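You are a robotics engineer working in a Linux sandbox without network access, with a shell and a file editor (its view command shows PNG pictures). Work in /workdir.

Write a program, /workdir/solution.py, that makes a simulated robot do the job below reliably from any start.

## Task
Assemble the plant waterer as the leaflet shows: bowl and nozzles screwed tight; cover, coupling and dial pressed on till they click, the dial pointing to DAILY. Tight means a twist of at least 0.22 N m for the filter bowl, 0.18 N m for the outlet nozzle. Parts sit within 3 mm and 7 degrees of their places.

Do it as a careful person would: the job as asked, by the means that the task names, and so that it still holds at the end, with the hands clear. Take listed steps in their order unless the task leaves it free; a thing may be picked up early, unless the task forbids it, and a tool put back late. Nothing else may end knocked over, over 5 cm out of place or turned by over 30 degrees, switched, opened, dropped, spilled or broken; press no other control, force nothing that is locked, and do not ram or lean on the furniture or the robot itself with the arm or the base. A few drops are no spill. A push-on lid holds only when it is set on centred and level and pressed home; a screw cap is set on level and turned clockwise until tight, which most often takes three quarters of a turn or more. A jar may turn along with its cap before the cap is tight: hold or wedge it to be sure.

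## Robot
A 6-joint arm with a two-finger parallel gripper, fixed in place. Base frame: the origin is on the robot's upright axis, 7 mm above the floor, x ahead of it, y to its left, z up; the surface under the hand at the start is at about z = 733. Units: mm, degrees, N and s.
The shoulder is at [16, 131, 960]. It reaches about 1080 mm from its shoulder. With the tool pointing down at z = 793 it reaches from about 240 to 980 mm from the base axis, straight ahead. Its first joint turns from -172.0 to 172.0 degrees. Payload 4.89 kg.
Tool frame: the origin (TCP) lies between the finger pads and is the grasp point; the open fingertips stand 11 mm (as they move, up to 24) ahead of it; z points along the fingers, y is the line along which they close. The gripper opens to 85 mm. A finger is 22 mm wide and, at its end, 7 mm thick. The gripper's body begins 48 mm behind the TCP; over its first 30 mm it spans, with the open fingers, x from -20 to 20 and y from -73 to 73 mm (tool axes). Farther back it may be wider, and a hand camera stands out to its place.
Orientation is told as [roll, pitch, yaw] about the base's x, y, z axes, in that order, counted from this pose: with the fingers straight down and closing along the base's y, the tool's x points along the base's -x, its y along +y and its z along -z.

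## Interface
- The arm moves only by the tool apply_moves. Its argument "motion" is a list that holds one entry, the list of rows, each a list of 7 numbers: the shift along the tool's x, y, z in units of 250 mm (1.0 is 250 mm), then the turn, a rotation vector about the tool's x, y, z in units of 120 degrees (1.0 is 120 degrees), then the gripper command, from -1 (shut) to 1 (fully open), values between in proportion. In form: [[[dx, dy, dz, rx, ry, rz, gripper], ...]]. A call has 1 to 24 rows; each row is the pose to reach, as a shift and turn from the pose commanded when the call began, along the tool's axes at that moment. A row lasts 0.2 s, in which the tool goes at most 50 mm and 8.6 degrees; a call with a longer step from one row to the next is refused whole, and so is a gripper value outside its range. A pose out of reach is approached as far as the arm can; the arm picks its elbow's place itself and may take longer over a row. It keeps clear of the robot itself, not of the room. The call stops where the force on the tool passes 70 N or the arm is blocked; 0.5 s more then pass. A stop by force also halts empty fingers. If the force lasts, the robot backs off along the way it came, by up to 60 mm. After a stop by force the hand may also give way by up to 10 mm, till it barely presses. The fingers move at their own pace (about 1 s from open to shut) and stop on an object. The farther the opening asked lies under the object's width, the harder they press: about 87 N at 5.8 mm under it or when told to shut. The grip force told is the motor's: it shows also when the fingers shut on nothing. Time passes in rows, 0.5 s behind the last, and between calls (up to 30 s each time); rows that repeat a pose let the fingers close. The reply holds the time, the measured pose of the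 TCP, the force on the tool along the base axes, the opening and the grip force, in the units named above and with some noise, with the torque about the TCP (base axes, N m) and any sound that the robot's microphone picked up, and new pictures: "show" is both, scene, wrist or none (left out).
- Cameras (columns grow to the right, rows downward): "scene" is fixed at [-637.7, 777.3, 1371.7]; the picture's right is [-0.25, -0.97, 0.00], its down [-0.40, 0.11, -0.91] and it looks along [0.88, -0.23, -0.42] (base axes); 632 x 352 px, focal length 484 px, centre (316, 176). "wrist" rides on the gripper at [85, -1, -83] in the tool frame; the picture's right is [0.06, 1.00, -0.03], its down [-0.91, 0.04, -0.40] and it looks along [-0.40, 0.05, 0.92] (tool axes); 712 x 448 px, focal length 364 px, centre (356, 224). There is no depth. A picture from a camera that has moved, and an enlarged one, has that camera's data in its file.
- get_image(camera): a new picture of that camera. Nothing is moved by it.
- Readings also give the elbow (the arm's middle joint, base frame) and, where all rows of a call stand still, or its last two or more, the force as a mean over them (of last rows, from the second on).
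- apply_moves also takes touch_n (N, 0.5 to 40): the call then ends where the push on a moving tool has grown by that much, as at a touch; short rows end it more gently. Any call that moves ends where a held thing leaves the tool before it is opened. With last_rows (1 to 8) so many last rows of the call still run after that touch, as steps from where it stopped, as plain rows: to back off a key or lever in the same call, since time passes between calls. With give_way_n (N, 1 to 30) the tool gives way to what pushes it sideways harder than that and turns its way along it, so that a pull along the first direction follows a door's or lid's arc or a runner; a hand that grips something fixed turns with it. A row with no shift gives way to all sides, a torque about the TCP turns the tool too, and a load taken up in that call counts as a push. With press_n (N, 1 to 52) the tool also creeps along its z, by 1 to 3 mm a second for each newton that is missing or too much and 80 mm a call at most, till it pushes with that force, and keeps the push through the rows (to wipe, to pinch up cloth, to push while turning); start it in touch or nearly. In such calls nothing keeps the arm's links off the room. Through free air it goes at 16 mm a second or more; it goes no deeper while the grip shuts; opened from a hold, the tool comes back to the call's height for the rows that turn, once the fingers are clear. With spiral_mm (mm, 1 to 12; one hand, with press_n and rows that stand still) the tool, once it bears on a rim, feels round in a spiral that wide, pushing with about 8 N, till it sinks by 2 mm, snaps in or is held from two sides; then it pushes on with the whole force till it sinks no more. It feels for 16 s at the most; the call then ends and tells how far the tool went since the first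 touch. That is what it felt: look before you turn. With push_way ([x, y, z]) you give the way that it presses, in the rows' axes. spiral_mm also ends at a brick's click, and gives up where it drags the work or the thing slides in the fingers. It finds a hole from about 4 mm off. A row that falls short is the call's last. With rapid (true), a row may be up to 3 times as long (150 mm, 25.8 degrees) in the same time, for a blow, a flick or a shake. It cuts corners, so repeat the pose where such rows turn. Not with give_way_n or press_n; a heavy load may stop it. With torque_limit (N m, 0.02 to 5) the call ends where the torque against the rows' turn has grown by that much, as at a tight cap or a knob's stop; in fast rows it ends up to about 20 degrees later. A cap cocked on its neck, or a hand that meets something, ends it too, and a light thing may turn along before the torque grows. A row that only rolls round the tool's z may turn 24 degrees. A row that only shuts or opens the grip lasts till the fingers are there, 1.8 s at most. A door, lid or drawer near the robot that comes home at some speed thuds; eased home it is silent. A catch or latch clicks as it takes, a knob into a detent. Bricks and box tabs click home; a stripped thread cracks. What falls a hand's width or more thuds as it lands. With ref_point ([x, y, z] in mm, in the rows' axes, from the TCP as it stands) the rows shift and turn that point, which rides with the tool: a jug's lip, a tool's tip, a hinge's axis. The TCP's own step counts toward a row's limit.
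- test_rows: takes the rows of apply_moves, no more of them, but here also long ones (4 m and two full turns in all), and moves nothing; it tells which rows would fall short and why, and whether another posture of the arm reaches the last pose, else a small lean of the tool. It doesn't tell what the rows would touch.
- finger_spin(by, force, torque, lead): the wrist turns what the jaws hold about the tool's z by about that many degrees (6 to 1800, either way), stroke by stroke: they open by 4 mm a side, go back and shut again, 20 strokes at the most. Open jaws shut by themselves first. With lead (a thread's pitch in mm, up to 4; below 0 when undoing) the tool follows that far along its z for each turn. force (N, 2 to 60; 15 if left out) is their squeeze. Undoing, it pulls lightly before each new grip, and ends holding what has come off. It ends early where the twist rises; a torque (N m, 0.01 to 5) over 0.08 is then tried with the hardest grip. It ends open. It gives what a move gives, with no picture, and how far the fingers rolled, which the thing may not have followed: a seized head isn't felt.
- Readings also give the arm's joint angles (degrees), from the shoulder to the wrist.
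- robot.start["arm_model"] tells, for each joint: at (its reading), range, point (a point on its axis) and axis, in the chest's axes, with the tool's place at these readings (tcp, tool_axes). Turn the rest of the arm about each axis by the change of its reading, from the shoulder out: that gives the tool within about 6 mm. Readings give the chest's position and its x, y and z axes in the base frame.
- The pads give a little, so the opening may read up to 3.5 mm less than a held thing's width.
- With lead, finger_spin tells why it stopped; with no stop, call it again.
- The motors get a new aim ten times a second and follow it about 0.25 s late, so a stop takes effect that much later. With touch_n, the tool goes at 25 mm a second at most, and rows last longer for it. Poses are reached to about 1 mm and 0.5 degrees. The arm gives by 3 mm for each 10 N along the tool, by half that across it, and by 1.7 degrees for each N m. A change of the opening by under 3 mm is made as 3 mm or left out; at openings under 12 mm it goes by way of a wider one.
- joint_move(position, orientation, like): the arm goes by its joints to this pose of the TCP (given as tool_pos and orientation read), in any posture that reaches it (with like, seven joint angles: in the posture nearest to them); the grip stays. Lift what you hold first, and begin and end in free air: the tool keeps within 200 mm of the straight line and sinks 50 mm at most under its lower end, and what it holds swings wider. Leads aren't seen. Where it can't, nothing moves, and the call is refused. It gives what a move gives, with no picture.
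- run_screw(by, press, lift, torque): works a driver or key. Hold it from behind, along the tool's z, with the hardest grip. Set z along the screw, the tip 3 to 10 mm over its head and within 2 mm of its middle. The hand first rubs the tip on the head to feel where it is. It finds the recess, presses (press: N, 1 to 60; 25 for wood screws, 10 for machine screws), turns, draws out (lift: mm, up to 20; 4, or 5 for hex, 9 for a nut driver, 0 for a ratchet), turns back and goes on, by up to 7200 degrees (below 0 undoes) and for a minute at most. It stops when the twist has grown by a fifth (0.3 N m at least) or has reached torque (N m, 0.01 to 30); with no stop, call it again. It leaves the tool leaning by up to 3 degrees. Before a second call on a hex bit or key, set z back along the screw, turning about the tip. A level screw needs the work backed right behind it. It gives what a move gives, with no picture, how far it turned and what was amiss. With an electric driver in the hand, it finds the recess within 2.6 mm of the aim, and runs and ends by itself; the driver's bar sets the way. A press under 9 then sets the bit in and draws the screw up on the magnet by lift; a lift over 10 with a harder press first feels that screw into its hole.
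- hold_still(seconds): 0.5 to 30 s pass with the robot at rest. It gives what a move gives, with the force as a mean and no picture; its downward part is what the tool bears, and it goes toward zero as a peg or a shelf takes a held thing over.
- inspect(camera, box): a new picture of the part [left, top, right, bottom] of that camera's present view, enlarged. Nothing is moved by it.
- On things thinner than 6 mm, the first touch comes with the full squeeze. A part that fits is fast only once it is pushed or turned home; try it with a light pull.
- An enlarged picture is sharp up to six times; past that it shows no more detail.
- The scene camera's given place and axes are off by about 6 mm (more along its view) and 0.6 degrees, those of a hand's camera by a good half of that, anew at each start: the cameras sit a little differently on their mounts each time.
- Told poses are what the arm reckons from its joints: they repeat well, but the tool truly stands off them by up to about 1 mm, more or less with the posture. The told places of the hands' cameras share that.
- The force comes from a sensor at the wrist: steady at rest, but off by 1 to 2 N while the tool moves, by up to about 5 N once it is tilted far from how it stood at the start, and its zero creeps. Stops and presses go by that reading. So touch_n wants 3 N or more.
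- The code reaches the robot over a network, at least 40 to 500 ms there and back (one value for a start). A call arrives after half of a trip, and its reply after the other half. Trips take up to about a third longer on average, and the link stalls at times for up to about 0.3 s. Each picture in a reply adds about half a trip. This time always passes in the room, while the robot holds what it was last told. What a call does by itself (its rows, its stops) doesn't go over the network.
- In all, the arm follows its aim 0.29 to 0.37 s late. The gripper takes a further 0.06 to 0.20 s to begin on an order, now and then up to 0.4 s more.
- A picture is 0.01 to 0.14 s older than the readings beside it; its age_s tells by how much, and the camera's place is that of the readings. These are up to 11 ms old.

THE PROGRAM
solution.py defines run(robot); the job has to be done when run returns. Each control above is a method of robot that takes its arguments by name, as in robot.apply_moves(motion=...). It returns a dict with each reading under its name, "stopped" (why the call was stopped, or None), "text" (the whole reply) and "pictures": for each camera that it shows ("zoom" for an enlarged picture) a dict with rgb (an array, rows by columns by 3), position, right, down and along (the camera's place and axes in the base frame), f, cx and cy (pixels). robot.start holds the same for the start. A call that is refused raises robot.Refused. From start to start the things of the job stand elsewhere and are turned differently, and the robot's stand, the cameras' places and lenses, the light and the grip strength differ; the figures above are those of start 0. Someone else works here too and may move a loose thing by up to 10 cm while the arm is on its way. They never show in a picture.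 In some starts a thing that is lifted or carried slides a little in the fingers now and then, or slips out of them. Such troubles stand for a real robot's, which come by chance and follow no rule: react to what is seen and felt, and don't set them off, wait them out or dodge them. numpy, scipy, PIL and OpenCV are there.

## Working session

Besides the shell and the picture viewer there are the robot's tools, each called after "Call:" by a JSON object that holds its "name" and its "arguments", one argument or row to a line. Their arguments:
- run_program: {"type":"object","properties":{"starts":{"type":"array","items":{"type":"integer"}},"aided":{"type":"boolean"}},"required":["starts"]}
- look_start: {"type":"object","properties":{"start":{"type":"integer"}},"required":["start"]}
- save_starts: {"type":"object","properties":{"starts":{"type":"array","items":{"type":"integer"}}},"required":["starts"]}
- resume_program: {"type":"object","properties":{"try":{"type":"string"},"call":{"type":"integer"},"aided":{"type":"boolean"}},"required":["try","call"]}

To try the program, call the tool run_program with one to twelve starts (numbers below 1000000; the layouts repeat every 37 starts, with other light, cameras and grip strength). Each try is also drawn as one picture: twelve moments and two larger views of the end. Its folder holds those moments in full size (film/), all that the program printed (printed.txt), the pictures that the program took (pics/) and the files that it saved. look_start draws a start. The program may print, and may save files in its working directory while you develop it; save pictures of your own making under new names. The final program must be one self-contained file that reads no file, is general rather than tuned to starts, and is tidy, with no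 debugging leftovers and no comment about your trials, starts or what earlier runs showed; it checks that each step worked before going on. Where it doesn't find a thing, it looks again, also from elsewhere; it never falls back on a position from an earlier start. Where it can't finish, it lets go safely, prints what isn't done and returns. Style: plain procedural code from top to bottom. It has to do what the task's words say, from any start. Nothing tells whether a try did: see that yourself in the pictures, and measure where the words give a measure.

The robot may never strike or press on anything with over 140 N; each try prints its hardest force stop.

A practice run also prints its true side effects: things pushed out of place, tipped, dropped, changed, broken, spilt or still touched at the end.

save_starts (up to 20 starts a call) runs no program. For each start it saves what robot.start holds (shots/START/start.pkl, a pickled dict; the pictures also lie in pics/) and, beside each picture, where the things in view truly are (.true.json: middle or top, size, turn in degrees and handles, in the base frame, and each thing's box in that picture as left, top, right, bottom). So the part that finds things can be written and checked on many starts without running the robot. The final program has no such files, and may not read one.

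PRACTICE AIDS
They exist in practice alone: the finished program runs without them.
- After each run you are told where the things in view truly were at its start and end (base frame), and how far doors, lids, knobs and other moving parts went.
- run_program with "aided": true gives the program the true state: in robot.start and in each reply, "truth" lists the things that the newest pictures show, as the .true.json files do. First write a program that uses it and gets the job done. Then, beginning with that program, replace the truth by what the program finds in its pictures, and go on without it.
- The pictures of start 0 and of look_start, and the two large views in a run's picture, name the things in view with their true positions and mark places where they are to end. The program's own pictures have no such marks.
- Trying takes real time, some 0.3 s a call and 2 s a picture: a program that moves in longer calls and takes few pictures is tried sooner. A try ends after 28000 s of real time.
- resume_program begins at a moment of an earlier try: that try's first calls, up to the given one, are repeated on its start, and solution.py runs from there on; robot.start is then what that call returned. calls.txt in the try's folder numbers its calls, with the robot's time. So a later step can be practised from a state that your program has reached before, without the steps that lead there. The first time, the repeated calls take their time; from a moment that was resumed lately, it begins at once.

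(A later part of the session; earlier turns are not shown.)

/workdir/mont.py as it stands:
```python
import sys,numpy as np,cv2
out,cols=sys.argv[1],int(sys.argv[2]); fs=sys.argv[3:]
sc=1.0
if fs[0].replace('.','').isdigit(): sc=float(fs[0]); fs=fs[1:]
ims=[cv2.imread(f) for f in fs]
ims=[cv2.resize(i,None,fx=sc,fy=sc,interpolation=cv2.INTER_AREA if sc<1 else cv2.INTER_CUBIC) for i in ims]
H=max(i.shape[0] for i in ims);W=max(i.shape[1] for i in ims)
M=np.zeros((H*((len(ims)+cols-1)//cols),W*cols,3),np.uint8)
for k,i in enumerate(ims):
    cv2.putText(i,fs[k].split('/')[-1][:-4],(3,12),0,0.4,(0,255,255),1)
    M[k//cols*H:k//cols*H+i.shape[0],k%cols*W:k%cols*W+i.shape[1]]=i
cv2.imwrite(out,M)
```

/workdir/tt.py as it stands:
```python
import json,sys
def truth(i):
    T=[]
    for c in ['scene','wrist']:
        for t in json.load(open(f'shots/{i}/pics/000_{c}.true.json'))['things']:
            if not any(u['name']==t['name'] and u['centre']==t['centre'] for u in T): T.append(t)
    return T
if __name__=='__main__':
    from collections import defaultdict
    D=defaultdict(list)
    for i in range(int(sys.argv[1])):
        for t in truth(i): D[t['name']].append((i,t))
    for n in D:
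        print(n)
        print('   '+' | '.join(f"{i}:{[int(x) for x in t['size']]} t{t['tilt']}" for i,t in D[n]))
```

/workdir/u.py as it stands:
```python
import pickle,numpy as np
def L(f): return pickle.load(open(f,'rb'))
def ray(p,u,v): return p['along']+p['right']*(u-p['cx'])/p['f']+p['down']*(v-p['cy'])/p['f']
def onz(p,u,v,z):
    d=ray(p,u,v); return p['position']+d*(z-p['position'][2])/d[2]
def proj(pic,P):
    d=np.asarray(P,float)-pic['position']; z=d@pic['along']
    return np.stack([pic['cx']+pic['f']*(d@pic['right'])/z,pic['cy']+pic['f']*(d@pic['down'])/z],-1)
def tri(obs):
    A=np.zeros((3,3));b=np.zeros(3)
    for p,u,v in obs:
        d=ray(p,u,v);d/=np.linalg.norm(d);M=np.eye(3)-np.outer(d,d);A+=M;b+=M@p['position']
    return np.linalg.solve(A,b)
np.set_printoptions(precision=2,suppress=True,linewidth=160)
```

View /workdir/v/b.png

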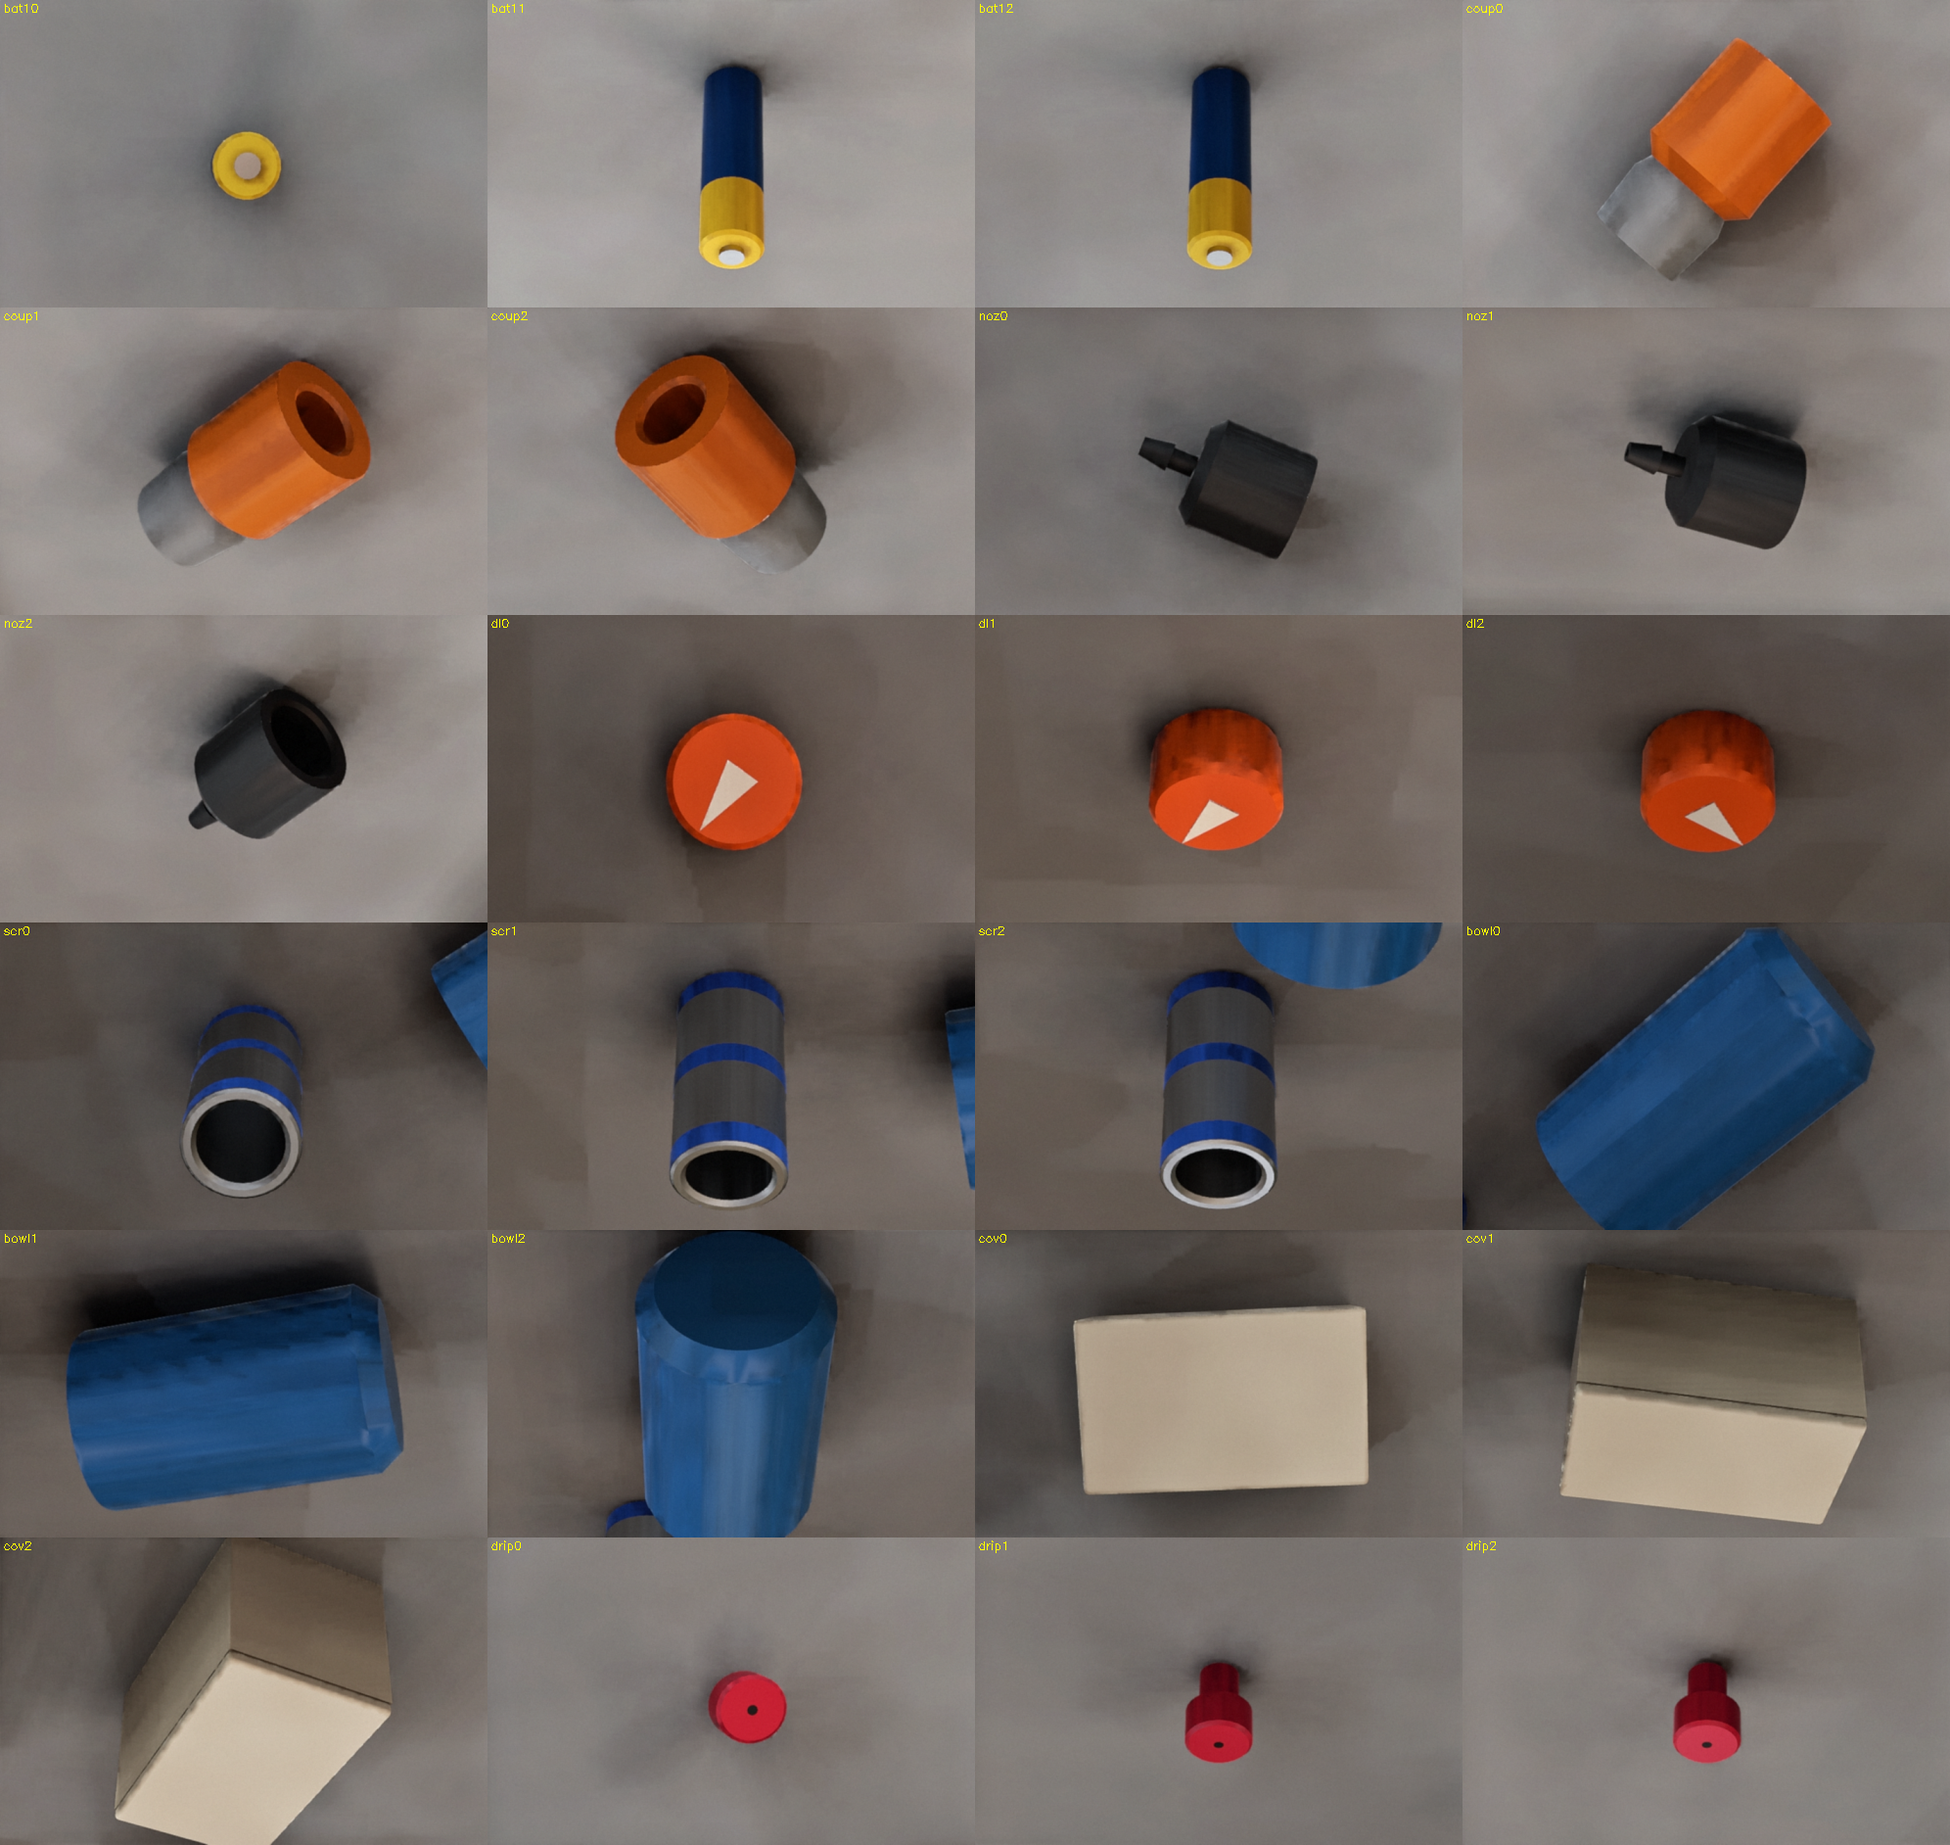

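```bash
cd /workdir
cat > src/a_arm.py <<'E'
"""Assembles the plant waterer in the leaflet's order, guided by the wrist camera and by touch."""
from types import SimpleNamespace

import cv2
import numpy as np
from scipy.spatial.transform import Rotation

UP = np.array([0.0, 0.0, 1.0])
FINGERS_DOWN = np.diag([-1.0, 1.0, -1.0])
ROUGH_TABLE_Z = 733.0

arm = SimpleNamespace()
world = SimpleNamespace()


# ---------------------------------------------------------------- geometry

def unit(v):
    v = np.asarray(v, float)
    return v / np.maximum(np.linalg.norm(v, axis=-1, keepdims=True), 1e-12)


def turn(axis, degrees):
    return Rotation.from_rotvec(unit(axis) * np.radians(degrees)).as_matrix()


def turn_by(vector):
    return Rotation.from_rotvec(np.radians(vector)).as_matrix()


def turn_vector(matrix):
    return np.degrees(Rotation.from_matrix(matrix).as_rotvec())


def angle_between(a, b):
    return float(np.degrees(np.arccos(np.clip(unit(a) @ unit(b), -1, 1))))


def swing(a, b):
    """The shortest turn that takes direction a to direction b."""
    axis = np.cross(a, b)
    if np.linalg.norm(axis) < 1e-9:
        axis = np.cross(a, [0.6, 0.8, 0.0])
    return turn(axis, angle_between(a, b))


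def level(degrees):
    return np.array([np.cos(np.radians(degrees)), np.sin(np.radians(degrees)), 0.0])


def heading(v):
    return float(np.degrees(np.arctan2(v[1], v[0])))


def wrapped(degrees):
    return (degrees + 180) % 360 - 180


def at_height(point, z):
    return np.array([point[0], point[1], z])


# ---------------------------------------------------------------- the arm

def take_reading(reply):
    arm.pos = np.array(reply["tool_pos"], float)
    arm.rot = Rotation.from_euler("xyz", reply["orientation"], degrees=True).as_matrix() @ FINGERS_DOWN
    arm.width = reply["gripper_width"]
    arm.force = np.array(reply["contact_force"], float)
    arm.torque = np.array(reply["torque"], float)
    return reply


def set_up_arm(robot):
    start = robot.start
    arm.robot = robot
    arm.opening = 85.0
    take_reading(start)
    model = start["arm_model"]
    point, axis = np.array(model["point"]), np.array(model["axis"])
    across = np.eye(3) - np.outer(axis[1], axis[1])
    arm.root = np.array(start["chest position"]) + point[0]
    arm.upper = np.linalg.norm(across @ (point[3] - point[1]))
    arm.fore = np.linalg.norm(across @ (point[4] - point[3]))
    arm.side = (point[5] - point[0]) @ axis[1]
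    arm.wrist = (point[5] - point[6]) @ axis[5]
    arm.hand = (np.array(model["tcp"]) - point[5]) @ axis[6]
    arm.limits = np.array(model["range"])[[0, 1, 3, 4, 5, 6]]
    view = start["pictures"]["wrist"]
    arm.eye = arm.rot.T @ (np.array(view["position"]) - arm.pos)
    arm.eye_axes = arm.rot.T @ np.column_stack([view["right"], view["down"], view["along"]])
    arm.focal = view["f"]
    arm.frame = np.array(view["rgb"].shape[1::-1])
    arm.eye_error = np.zeros(6)


def wrist_axes(pos, pointing):
    """The hand's pivot, the arm's plane and the last but one joint's axis for a tool position and direction."""
    pivot = pos - arm.hand * pointing - arm.root
    reach = max(np.hypot(pivot[0], pivot[1]), arm.side + 1)
    bearing = heading(pivot) - np.degrees(np.arcsin(arm.side / reach))
    return pivot, bearing, unit(np.cross(level(bearing + 90), pointing))


def joints_for(pos, rot):
    """The six joint angles at a tool pose, or None where the arm can't reach it with some room to spare."""
    pivot, bearing, axis = wrist_axes(pos, rot[:, 2])
    out = level(bearing)
    knuckle = pivot + arm.wrist * axis
    r, h = knuckle @ out, knuckle[2]
    bend = (r * r + h * h - arm.upper ** 2 - arm.fore ** 2) / (2 * arm.upper * arm.fore)
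    if not -0.9 < bend < 0.985 or r < 110:
        return None
    elbow = np.arccos(bend)
    shoulder = np.arctan2(r, h) - np.arctan2(arm.fore * np.sin(elbow), arm.upper + arm.fore * bend)
    pitch = shoulder + elbow - np.arctan2(axis[2], -axis @ out)
    side = np.arccos(rot[:, 2] @ level(bearing + 90))
    roll = np.arctan2(np.cross(axis, rot[:, 0]) @ rot[:, 2], axis @ rot[:, 0])
    joints = np.array([bearing, *np.degrees([shoulder, elbow, pitch, side, roll])])
    inside = np.all(joints > arm.limits[:, 0] + 3) and np.all(joints < arm.limits[:, 1] - 3)
    return joints if inside and 20 < joints[4] < 160 else None


def wrist_roll(pos, rot):
    axis = wrist_axes(pos, rot[:, 2])[2]
    return float(np.degrees(np.arctan2(np.cross(axis, rot[:, 0]) @ rot[:, 2], axis @ rot[:, 0])))


def poses_between(start, end, step=40.0, turn_step=7.5):
    """Poses along a straight way, turning the way round that the last joint allows."""
    (p0, r0), (p1, r1) = start, end
    roll0, roll1 = wrist_roll(p0, r0), wrist_roll(p1, r1)
    lean = turn_vector(swing(r0[:, 2], r1[:, 2]))
    count = max(1, int(np.ceil(np.linalg.norm(p1 - p0) / step)))
    while True:
        poses = []
        for share in np.linspace(0, 1, count + 1):
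            pos, z = p0 + share * (p1 - p0), turn_by(share * lean) @ r0[:, 2]
            x = turn(z, roll0 + share * (roll1 - roll0)) @ wrist_axes(pos, z)[2]
            poses.append((pos, np.column_stack([x, np.cross(z, x), z])))
        largest = max(np.linalg.norm(turn_vector(a[1].T @ b[1])) for a, b in zip(poses, poses[1:]))
        if largest <= turn_step:
            return poses[1:]
        count = max(count + 1, int(count * largest / turn_step))


def send(poses, **options):
    """One call of apply_moves through poses that are given in the base frame."""
    grip = float(np.clip(arm.opening / 42.5 - 1, -1, 1))
    rows = [[*(arm.rot.T @ (pos - arm.pos) / 250).tolist(), *(turn_vector(arm.rot.T @ rot) / 120).tolist(), grip]
            for pos, rot in poses]
    return take_reading(arm.robot.apply_moves(motion=[rows], **options))


def follow(poses, **options):
    for first in range(0, len(poses), 22):
        batch = poses[first:first + 22]
        reply = send(batch + batch[-1:] * 2, **options)
        if reply["stopped"]:
            break
    return reply


def move(pos, rot=None, step=40.0, **options):
    rot = arm.rot if rot is None else rot
    return follow(poses_between((arm.pos, arm.rot), (np.asarray(pos, float), rot), step), **options)
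E
cat > t_ik.py <<'E'
exec(open('src/a_arm.py').read())
import pickle
for i in range(12):
    st=pickle.load(open(f'shots/{i}/start.pkl','rb'))
    set_up_arm(SimpleNamespace(start=st))
    print(np.round(joints_for(arm.pos,arm.rot)-np.array(st['joint angles'])[[0,1,3,4,5,6]],1),arm.root.round(1),np.round([arm.upper,arm.fore,arm.side,arm.wrist,arm.hand],1),arm.eye.round(1),arm.eye_axes[:,2].round(2))
print(joints_for(np.array([610.2, 470.7, 1000.3]),Rotation.from_euler('xyz',[-0.2,-24.8,45],degrees=True).as_matrix()@FINGERS_DOWN))
# coarse body
for i in range(12):
    st=pickle.load(open(f'shots/{i}/start.pkl','rb'))
    for c in ['scene','wrist']:
        p=st['pictures'][c]; im=cv2.GaussianBlur(p['rgb'].astype(np.float32),(0,0),1)
        H,W=im.shape[:2]; u,v=np.meshgrid(np.arange(W),np.arange(H))
        d=p['along']+((u-p['cx'])/p['f'])[...,None]*p['right']+((v-p['cy'])/p['f'])[...,None]*p['down']
        P=p['position']+d*((770-p['position'][2])/np.minimum(d[...,2],-1e-3))[...,None]
        near=np.linalg.norm(P[...,:2]-st['tool_pos'][:2],axis=-1)
        g=np.median(im[near<250],0); n=im/g
        m=(n[...,1]>1.25*n[...,0])&(n[...,1]>1.12*n[...,2])&(n[...,1]>0.25)&(near<750)
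        m=cv2.morphologyEx(m.astype(np.uint8),cv2.MORPH_CLOSE,np.ones((5,5)))
        k,lab,stt,_=cv2.connectedComponentsWithStats(m)
        o=np.argsort(-stt[1:,4])[:2]+1
        print(i,c,[(int(stt[j,4]),np.round(np.hstack(cv2.minAreaRect(P[lab==j][:,:2].astype(np.float32)))).tolist()) for j in o])
E
python3 t_ik.py
```

```text
[-0.1  0.   0.   0.1  0.  -0.1] [ 59.9   0.  960.2] [425.  392.1 134.  100.  242. ] [ 85.3  -1.7 -83. ] [-0.4   0.05  0.92]
[ 0.1 -0.1 -0.1  0.   0.   0.1] [ 60.1   0.  959.9] [425.  392.1 134.  100.  242. ] [ 83.9   4.7 -82.3] [-0.4   0.01  0.91]
[-0.   0.1 -0.1 -0.   0.  -0. ] [5.990e+01 1.000e-01 9.598e+02] [425. 392. 134. 100. 242.] [ 87.   -5.  -85.8] [-0.41  0.05  0.91]
[-0. -0.  0. -0.  0. -0.] [ 59.9   0.  960.1] [425.  392.  134.  100.1 242. ] [ 82.2   2.9 -81.3] [-0.5  -0.02  0.86]
[-0.  -0.  -0.1 -0.1 -0.  -0. ] [ 60.    0.  959.9] [425. 392. 134. 100. 242.] [ 80.7  -0.6 -84.9] [-0.49 -0.06  0.87]
[-0.  0.  0.  0.  0. -0.] [ 6.000e+01 -2.000e-01  9.601e+02] [425. 392. 134. 100. 242.] [ 84.1   3.5 -85.6] [-0.48  0.05  0.87]
[-0.  -0.1  0.1  0.1  0.  -0. ] [ 60.1   0.  960.2] [425.  392.1 134.  100.  242. ] [ 77.3   5.3 -81.7] [-0.46 -0.06  0.88]
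[-0.  -0.  -0.   0.1  0.  -0. ] [ 6.02e+01 -2.00e-01  9.60e+02] [425.  391.9 134.  100.  242. ] [ 79.3   5.6 -81.5] [-0.48  0.04  0.87]
[-0.  0. -0.  0.  0. -0.] [ 5.98e+01 -2.00e-01  9.60e+02] [425.  392.  134.1  99.9 242.1] [ 76.1   2.9 -83.4] [-0.4   0.01  0.92]
[-0.  -0.1  0.1  0.   0.  -0. ] [ 60.2   0.  960.1] [425.  392.  134.  100.1 242. ] [ 82.4   4.3 -80.2] [-0.5   0.01  0.87]
[ 0.   0.   0.   0.   0.  -0.1] [ 6.010e+01 -1.000e-01  9.599e+02] [425.  392.  134.   99.9 242. ] [ 79.6  -6.9 -79.5] [-0.38  0.02  0.93]
[-0. -0.  0.  0.  0. -0.] [ 60.   0. 960.] [425.  392.  134.1 100.1 242. ] [ 81.1  -5.8 -84. ] [-0.37  0.07  0.93]
[ 27.47059183  22.78446337  93.28765441 139.9063251   82.93428478
 -15.99244431]
0 scene [(1022, [584.0, 390.0, 76.0, 462.0, 45.0]), (216, [1149.0, 338.0, 78.0, 165.0, 75.0])]
0 wrist [(15022, [589.0, 394.0, 76.0, 454.0, 45.0]), (6, [818.0, 638.0, 4.0, 4.0, 61.0])]
1 scene [(2396, [343.0, 501.0, 75.0, 437.0, 51.0]), (915, [1001.0, 492.0, 117.0, 348.0, 82.0])]
1 wrist [(5164, [481.0, 411.0, 63.0, 150.0, 50.0]), (464, [313.0, 516.0, 10.0, 50.0, 50.0])]
2 scene [(1870, [534.0, 425.0, 84.0, 505.0, 41.0]), (63, [600.0, 303.0, 12.0, 167.0, 39.0])]
2 wrist [(7976, [503.0, 433.0, 72.0, 395.0, 40.0]), (22, [417.0, 551.0, 10.0, 4.0, 2.0])]
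3 scene [(521, [503.0, 563.0, 75.0, 112.0, 35.0]), (143, [714.0, 390.0, 34.0, 143.0, 48.0])]
3 wrist [(2511, [468.0, 571.0, 76.0, 168.0, 48.0]), (1519, [631.0, 422.0, 73.0, 252.0, 52.0])]
4 scene [(214, [411.0, 478.0, 40.0, 111.0, 61.0]), (193, [362.0, 558.0, 63.0, 30.0, 41.0])]
4 wrist [(3245, [461.0, 414.0, 73.0, 363.0, 39.0])]
5 scene [(1250, [470.0, 627.0, 64.0, 210.0, 42.0]), (572, [632.0, 453.0, 44.0, 225.0, 41.0])]
5 wrist [(10140, [565.0, 511.0, 84.0, 445.0, 41.0]), (34, [889.0, 601.0, 9.0, 21.0, 14.0])]
6 scene [(1954, [434.0, 462.0, 92.0, 489.0, 44.0]), (436, [1010.0, 400.0, 96.0, 241.0, 73.0])]
6 wrist [(20658, [437.0, 452.0, 77.0, 430.0, 43.0]), (107, [657.0, 714.0, 10.0, 35.0, 25.0])]
7 scene [(2303, [481.0, 462.0, 106.0, 434.0, 50.0]), (339, [1059.0, 447.0, 278.0, 69.0, 4.0])]
7 wrist [(12857, [505.0, 451.0, 64.0, 416.0, 49.0]), (756, [1037.0, 448.0, 78.0, 70.0, 87.0])]
8 scene [(923, [400.0, 598.0, 69.0, 228.0, 49.0]), (234, [588.0, 435.0, 38.0, 210.0, 47.0])]
8 wrist [(5642, [428.0, 557.0, 79.0, 331.0, 47.0]), (11, [482.0, 541.0, 3.0, 9.0, 73.0])]
9 scene [(1473, [644.0, 393.0, 76.0, 471.0, 40.0]), (243, [1212.0, 284.0, 72.0, 193.0, 68.0])]
9 wrist [(9401, [699.0, 318.0, 83.0, 304.0, 40.0]), (182, [1163.0, 249.0, 51.0, 22.0, 82.0])]
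10 scene [(34, [343.0, 541.0, 27.0, 16.0, 14.0]), (27, [942.0, 379.0, 49.0, 14.0, 72.0])]
10 wrist [(827, [407.0, 503.0, 40.0, 116.0, 72.0]), (184, [409.0, 466.0, 19.0, 43.0, 56.0])]
11 scene [(889, [326.0, 513.0, 77.0, 196.0, 51.0]), (502, [1081.0, 350.0, 82.0, 381.0, 77.0])]
11 wrist [(13074, [503.0, 384.0, 75.0, 275.0, 50.0]), (203, [792.0, 590.0, 19.0, 39.0, 51.0])]
```

```bash
cd /workdir; cat > src/x2.py <<'E'
import pickle
def hand_down(yaw,pitch=0): return turn(UP,yaw)@turn([0,1,0],pitch)@FINGERS_DOWN
def keep(name,pic):
    pic=dict(pic); pic.update(tool_p=arm.pos,tool_R=arm.rot,width=arm.width)
    pickle.dump(pic,open(f'{name}.pkl','wb')); cv2.imwrite(f'{name}.png',pic['rgb'][:,:,::-1]); return pic
def snap(name): return keep(name,arm.robot.get_image(camera='wrist')['pictures']['wrist'])
def zat(name,P,w):
    d=(arm.rot@arm.eye_axes).T@(P-arm.pos-arm.rot@arm.eye); u,v=arm.frame/2+arm.focal*d[:2]/d[2]
    h=min(356,max(w*arm.focal/d[2],712/6)/2); u=np.clip(u,h,712-h); v=np.clip(v,h*.63,448-h*.63)
    return keep(name,arm.robot.inspect(camera='wrist',box=[int(b) for b in [u-h,v-h*.629,u+h,v+h*.629]])['pictures']['zoom'])
def eye_to(C,R):
    while joints_for(C-R@arm.eye,R) is None and C[2]>900: C=C-UP*10
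    if joints_for(C-R@arm.eye,R) is None: return False
    r=move(C-R@arm.eye,R); e=arm.pos-(C-R@arm.eye); a=arm.pos.copy(); take_reading(arm.robot.hold_still(seconds=0.5))
    world.log.append((np.linalg.norm(e),np.linalg.norm(arm.pos-a),np.linalg.norm(turn_vector(R.T@arm.rot))))
    return True
def green(p):
    im=cv2.GaussianBlur(p['rgb'].astype(np.float32),(0,0),1)
    H,W=im.shape[:2]; u,v=np.meshgrid(np.arange(W),np.arange(H))
    d=p['along']+((u-p['cx'])/p['f'])[...,None]*p['right']+((v-p['cy'])/p['f'])[...,None]*p['down']
    P=p['position']+d*((770-p['position'][2])/np.minimum(d[...,2],-1e-3))[...,None]
    near=np.linalg.norm(P[...,:2]-arm.pos[:2],axis=-1)
    g=np.median(im[near<250],0); n=im/g
    m=(n[...,1]>1.2*n[...,0])&(n[...,1]>1.1*n[...,2])&(n[...,1]>0.25)&(near<600)
    m=cv2.morphologyEx(m.astype(np.uint8),cv2.MORPH_CLOSE,np.ones((5,5)))
    k,lab,stt,_=cv2.connectedComponentsWithStats(m); j=np.argmax(stt[1:,4])+1
    c,(a,b),an=cv2.minAreaRect(P[lab==j][:,:2].astype(np.float32))
    if a<b: an+=90
    an=(an+135)%180-135
    return np.array([*c,770]),an,max(a,b)
def run(robot):
    set_up_arm(robot); world.log=[]
    arm.opening=0
    eye_to(at_height(arm.pos,1250),hand_down(45,15)); c,a,l=green(snap('over0'))
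    eye_to(at_height(c,1200),hand_down(a+90,15)); c,a,l=green(snap('over1')); print(c,a,l)
    X,Y=level(a),level(a+90)
    for k,(x,y) in enumerate([(-300,-140),(0,-140),(300,-140),(300,60),(0,60),(-300,60)]):
        eye_to(at_height(c+X*x+Y*y,1130),hand_down(a+90,18)); snap(f'sur{k}')
    arm.opening=85
    k=0
    for x,dy,pitch in [(-55,0,0),(-55,80,0),(-55,160,0),(-55,-80,0),(-55,-160,0),(-55,0,30),(-55,0,-25),(-55,90,-25),(-55,-90,-25),(-160,0,0),(-160,0,25),(130,0,0),(130,0,25)]:
        R=hand_down(a+90+dy,pitch); P=c+X*x
        if eye_to(P-R@arm.eye_axes[:,2]*230,R): zat(f'cal{k:02}',P,190)
        if k==0: snap('wide0')
        k+=1
    eye_to(at_height(c-Y*200,1000),hand_down(a+90))
    for w in [85,41,25,14,0]:
        arm.opening=w; send([(arm.pos,arm.rot)]*7); print(w,arm.width,end='; '); zat(f'fing{w}',arm.pos+arm.rot[:,2]*5,w+70)
    print(np.round(np.mean(world.log,0),2),np.round(np.max(world.log,0),2))
E
cat src/a_arm.py src/x2.py > solution.py
```

```text
(no output)
```

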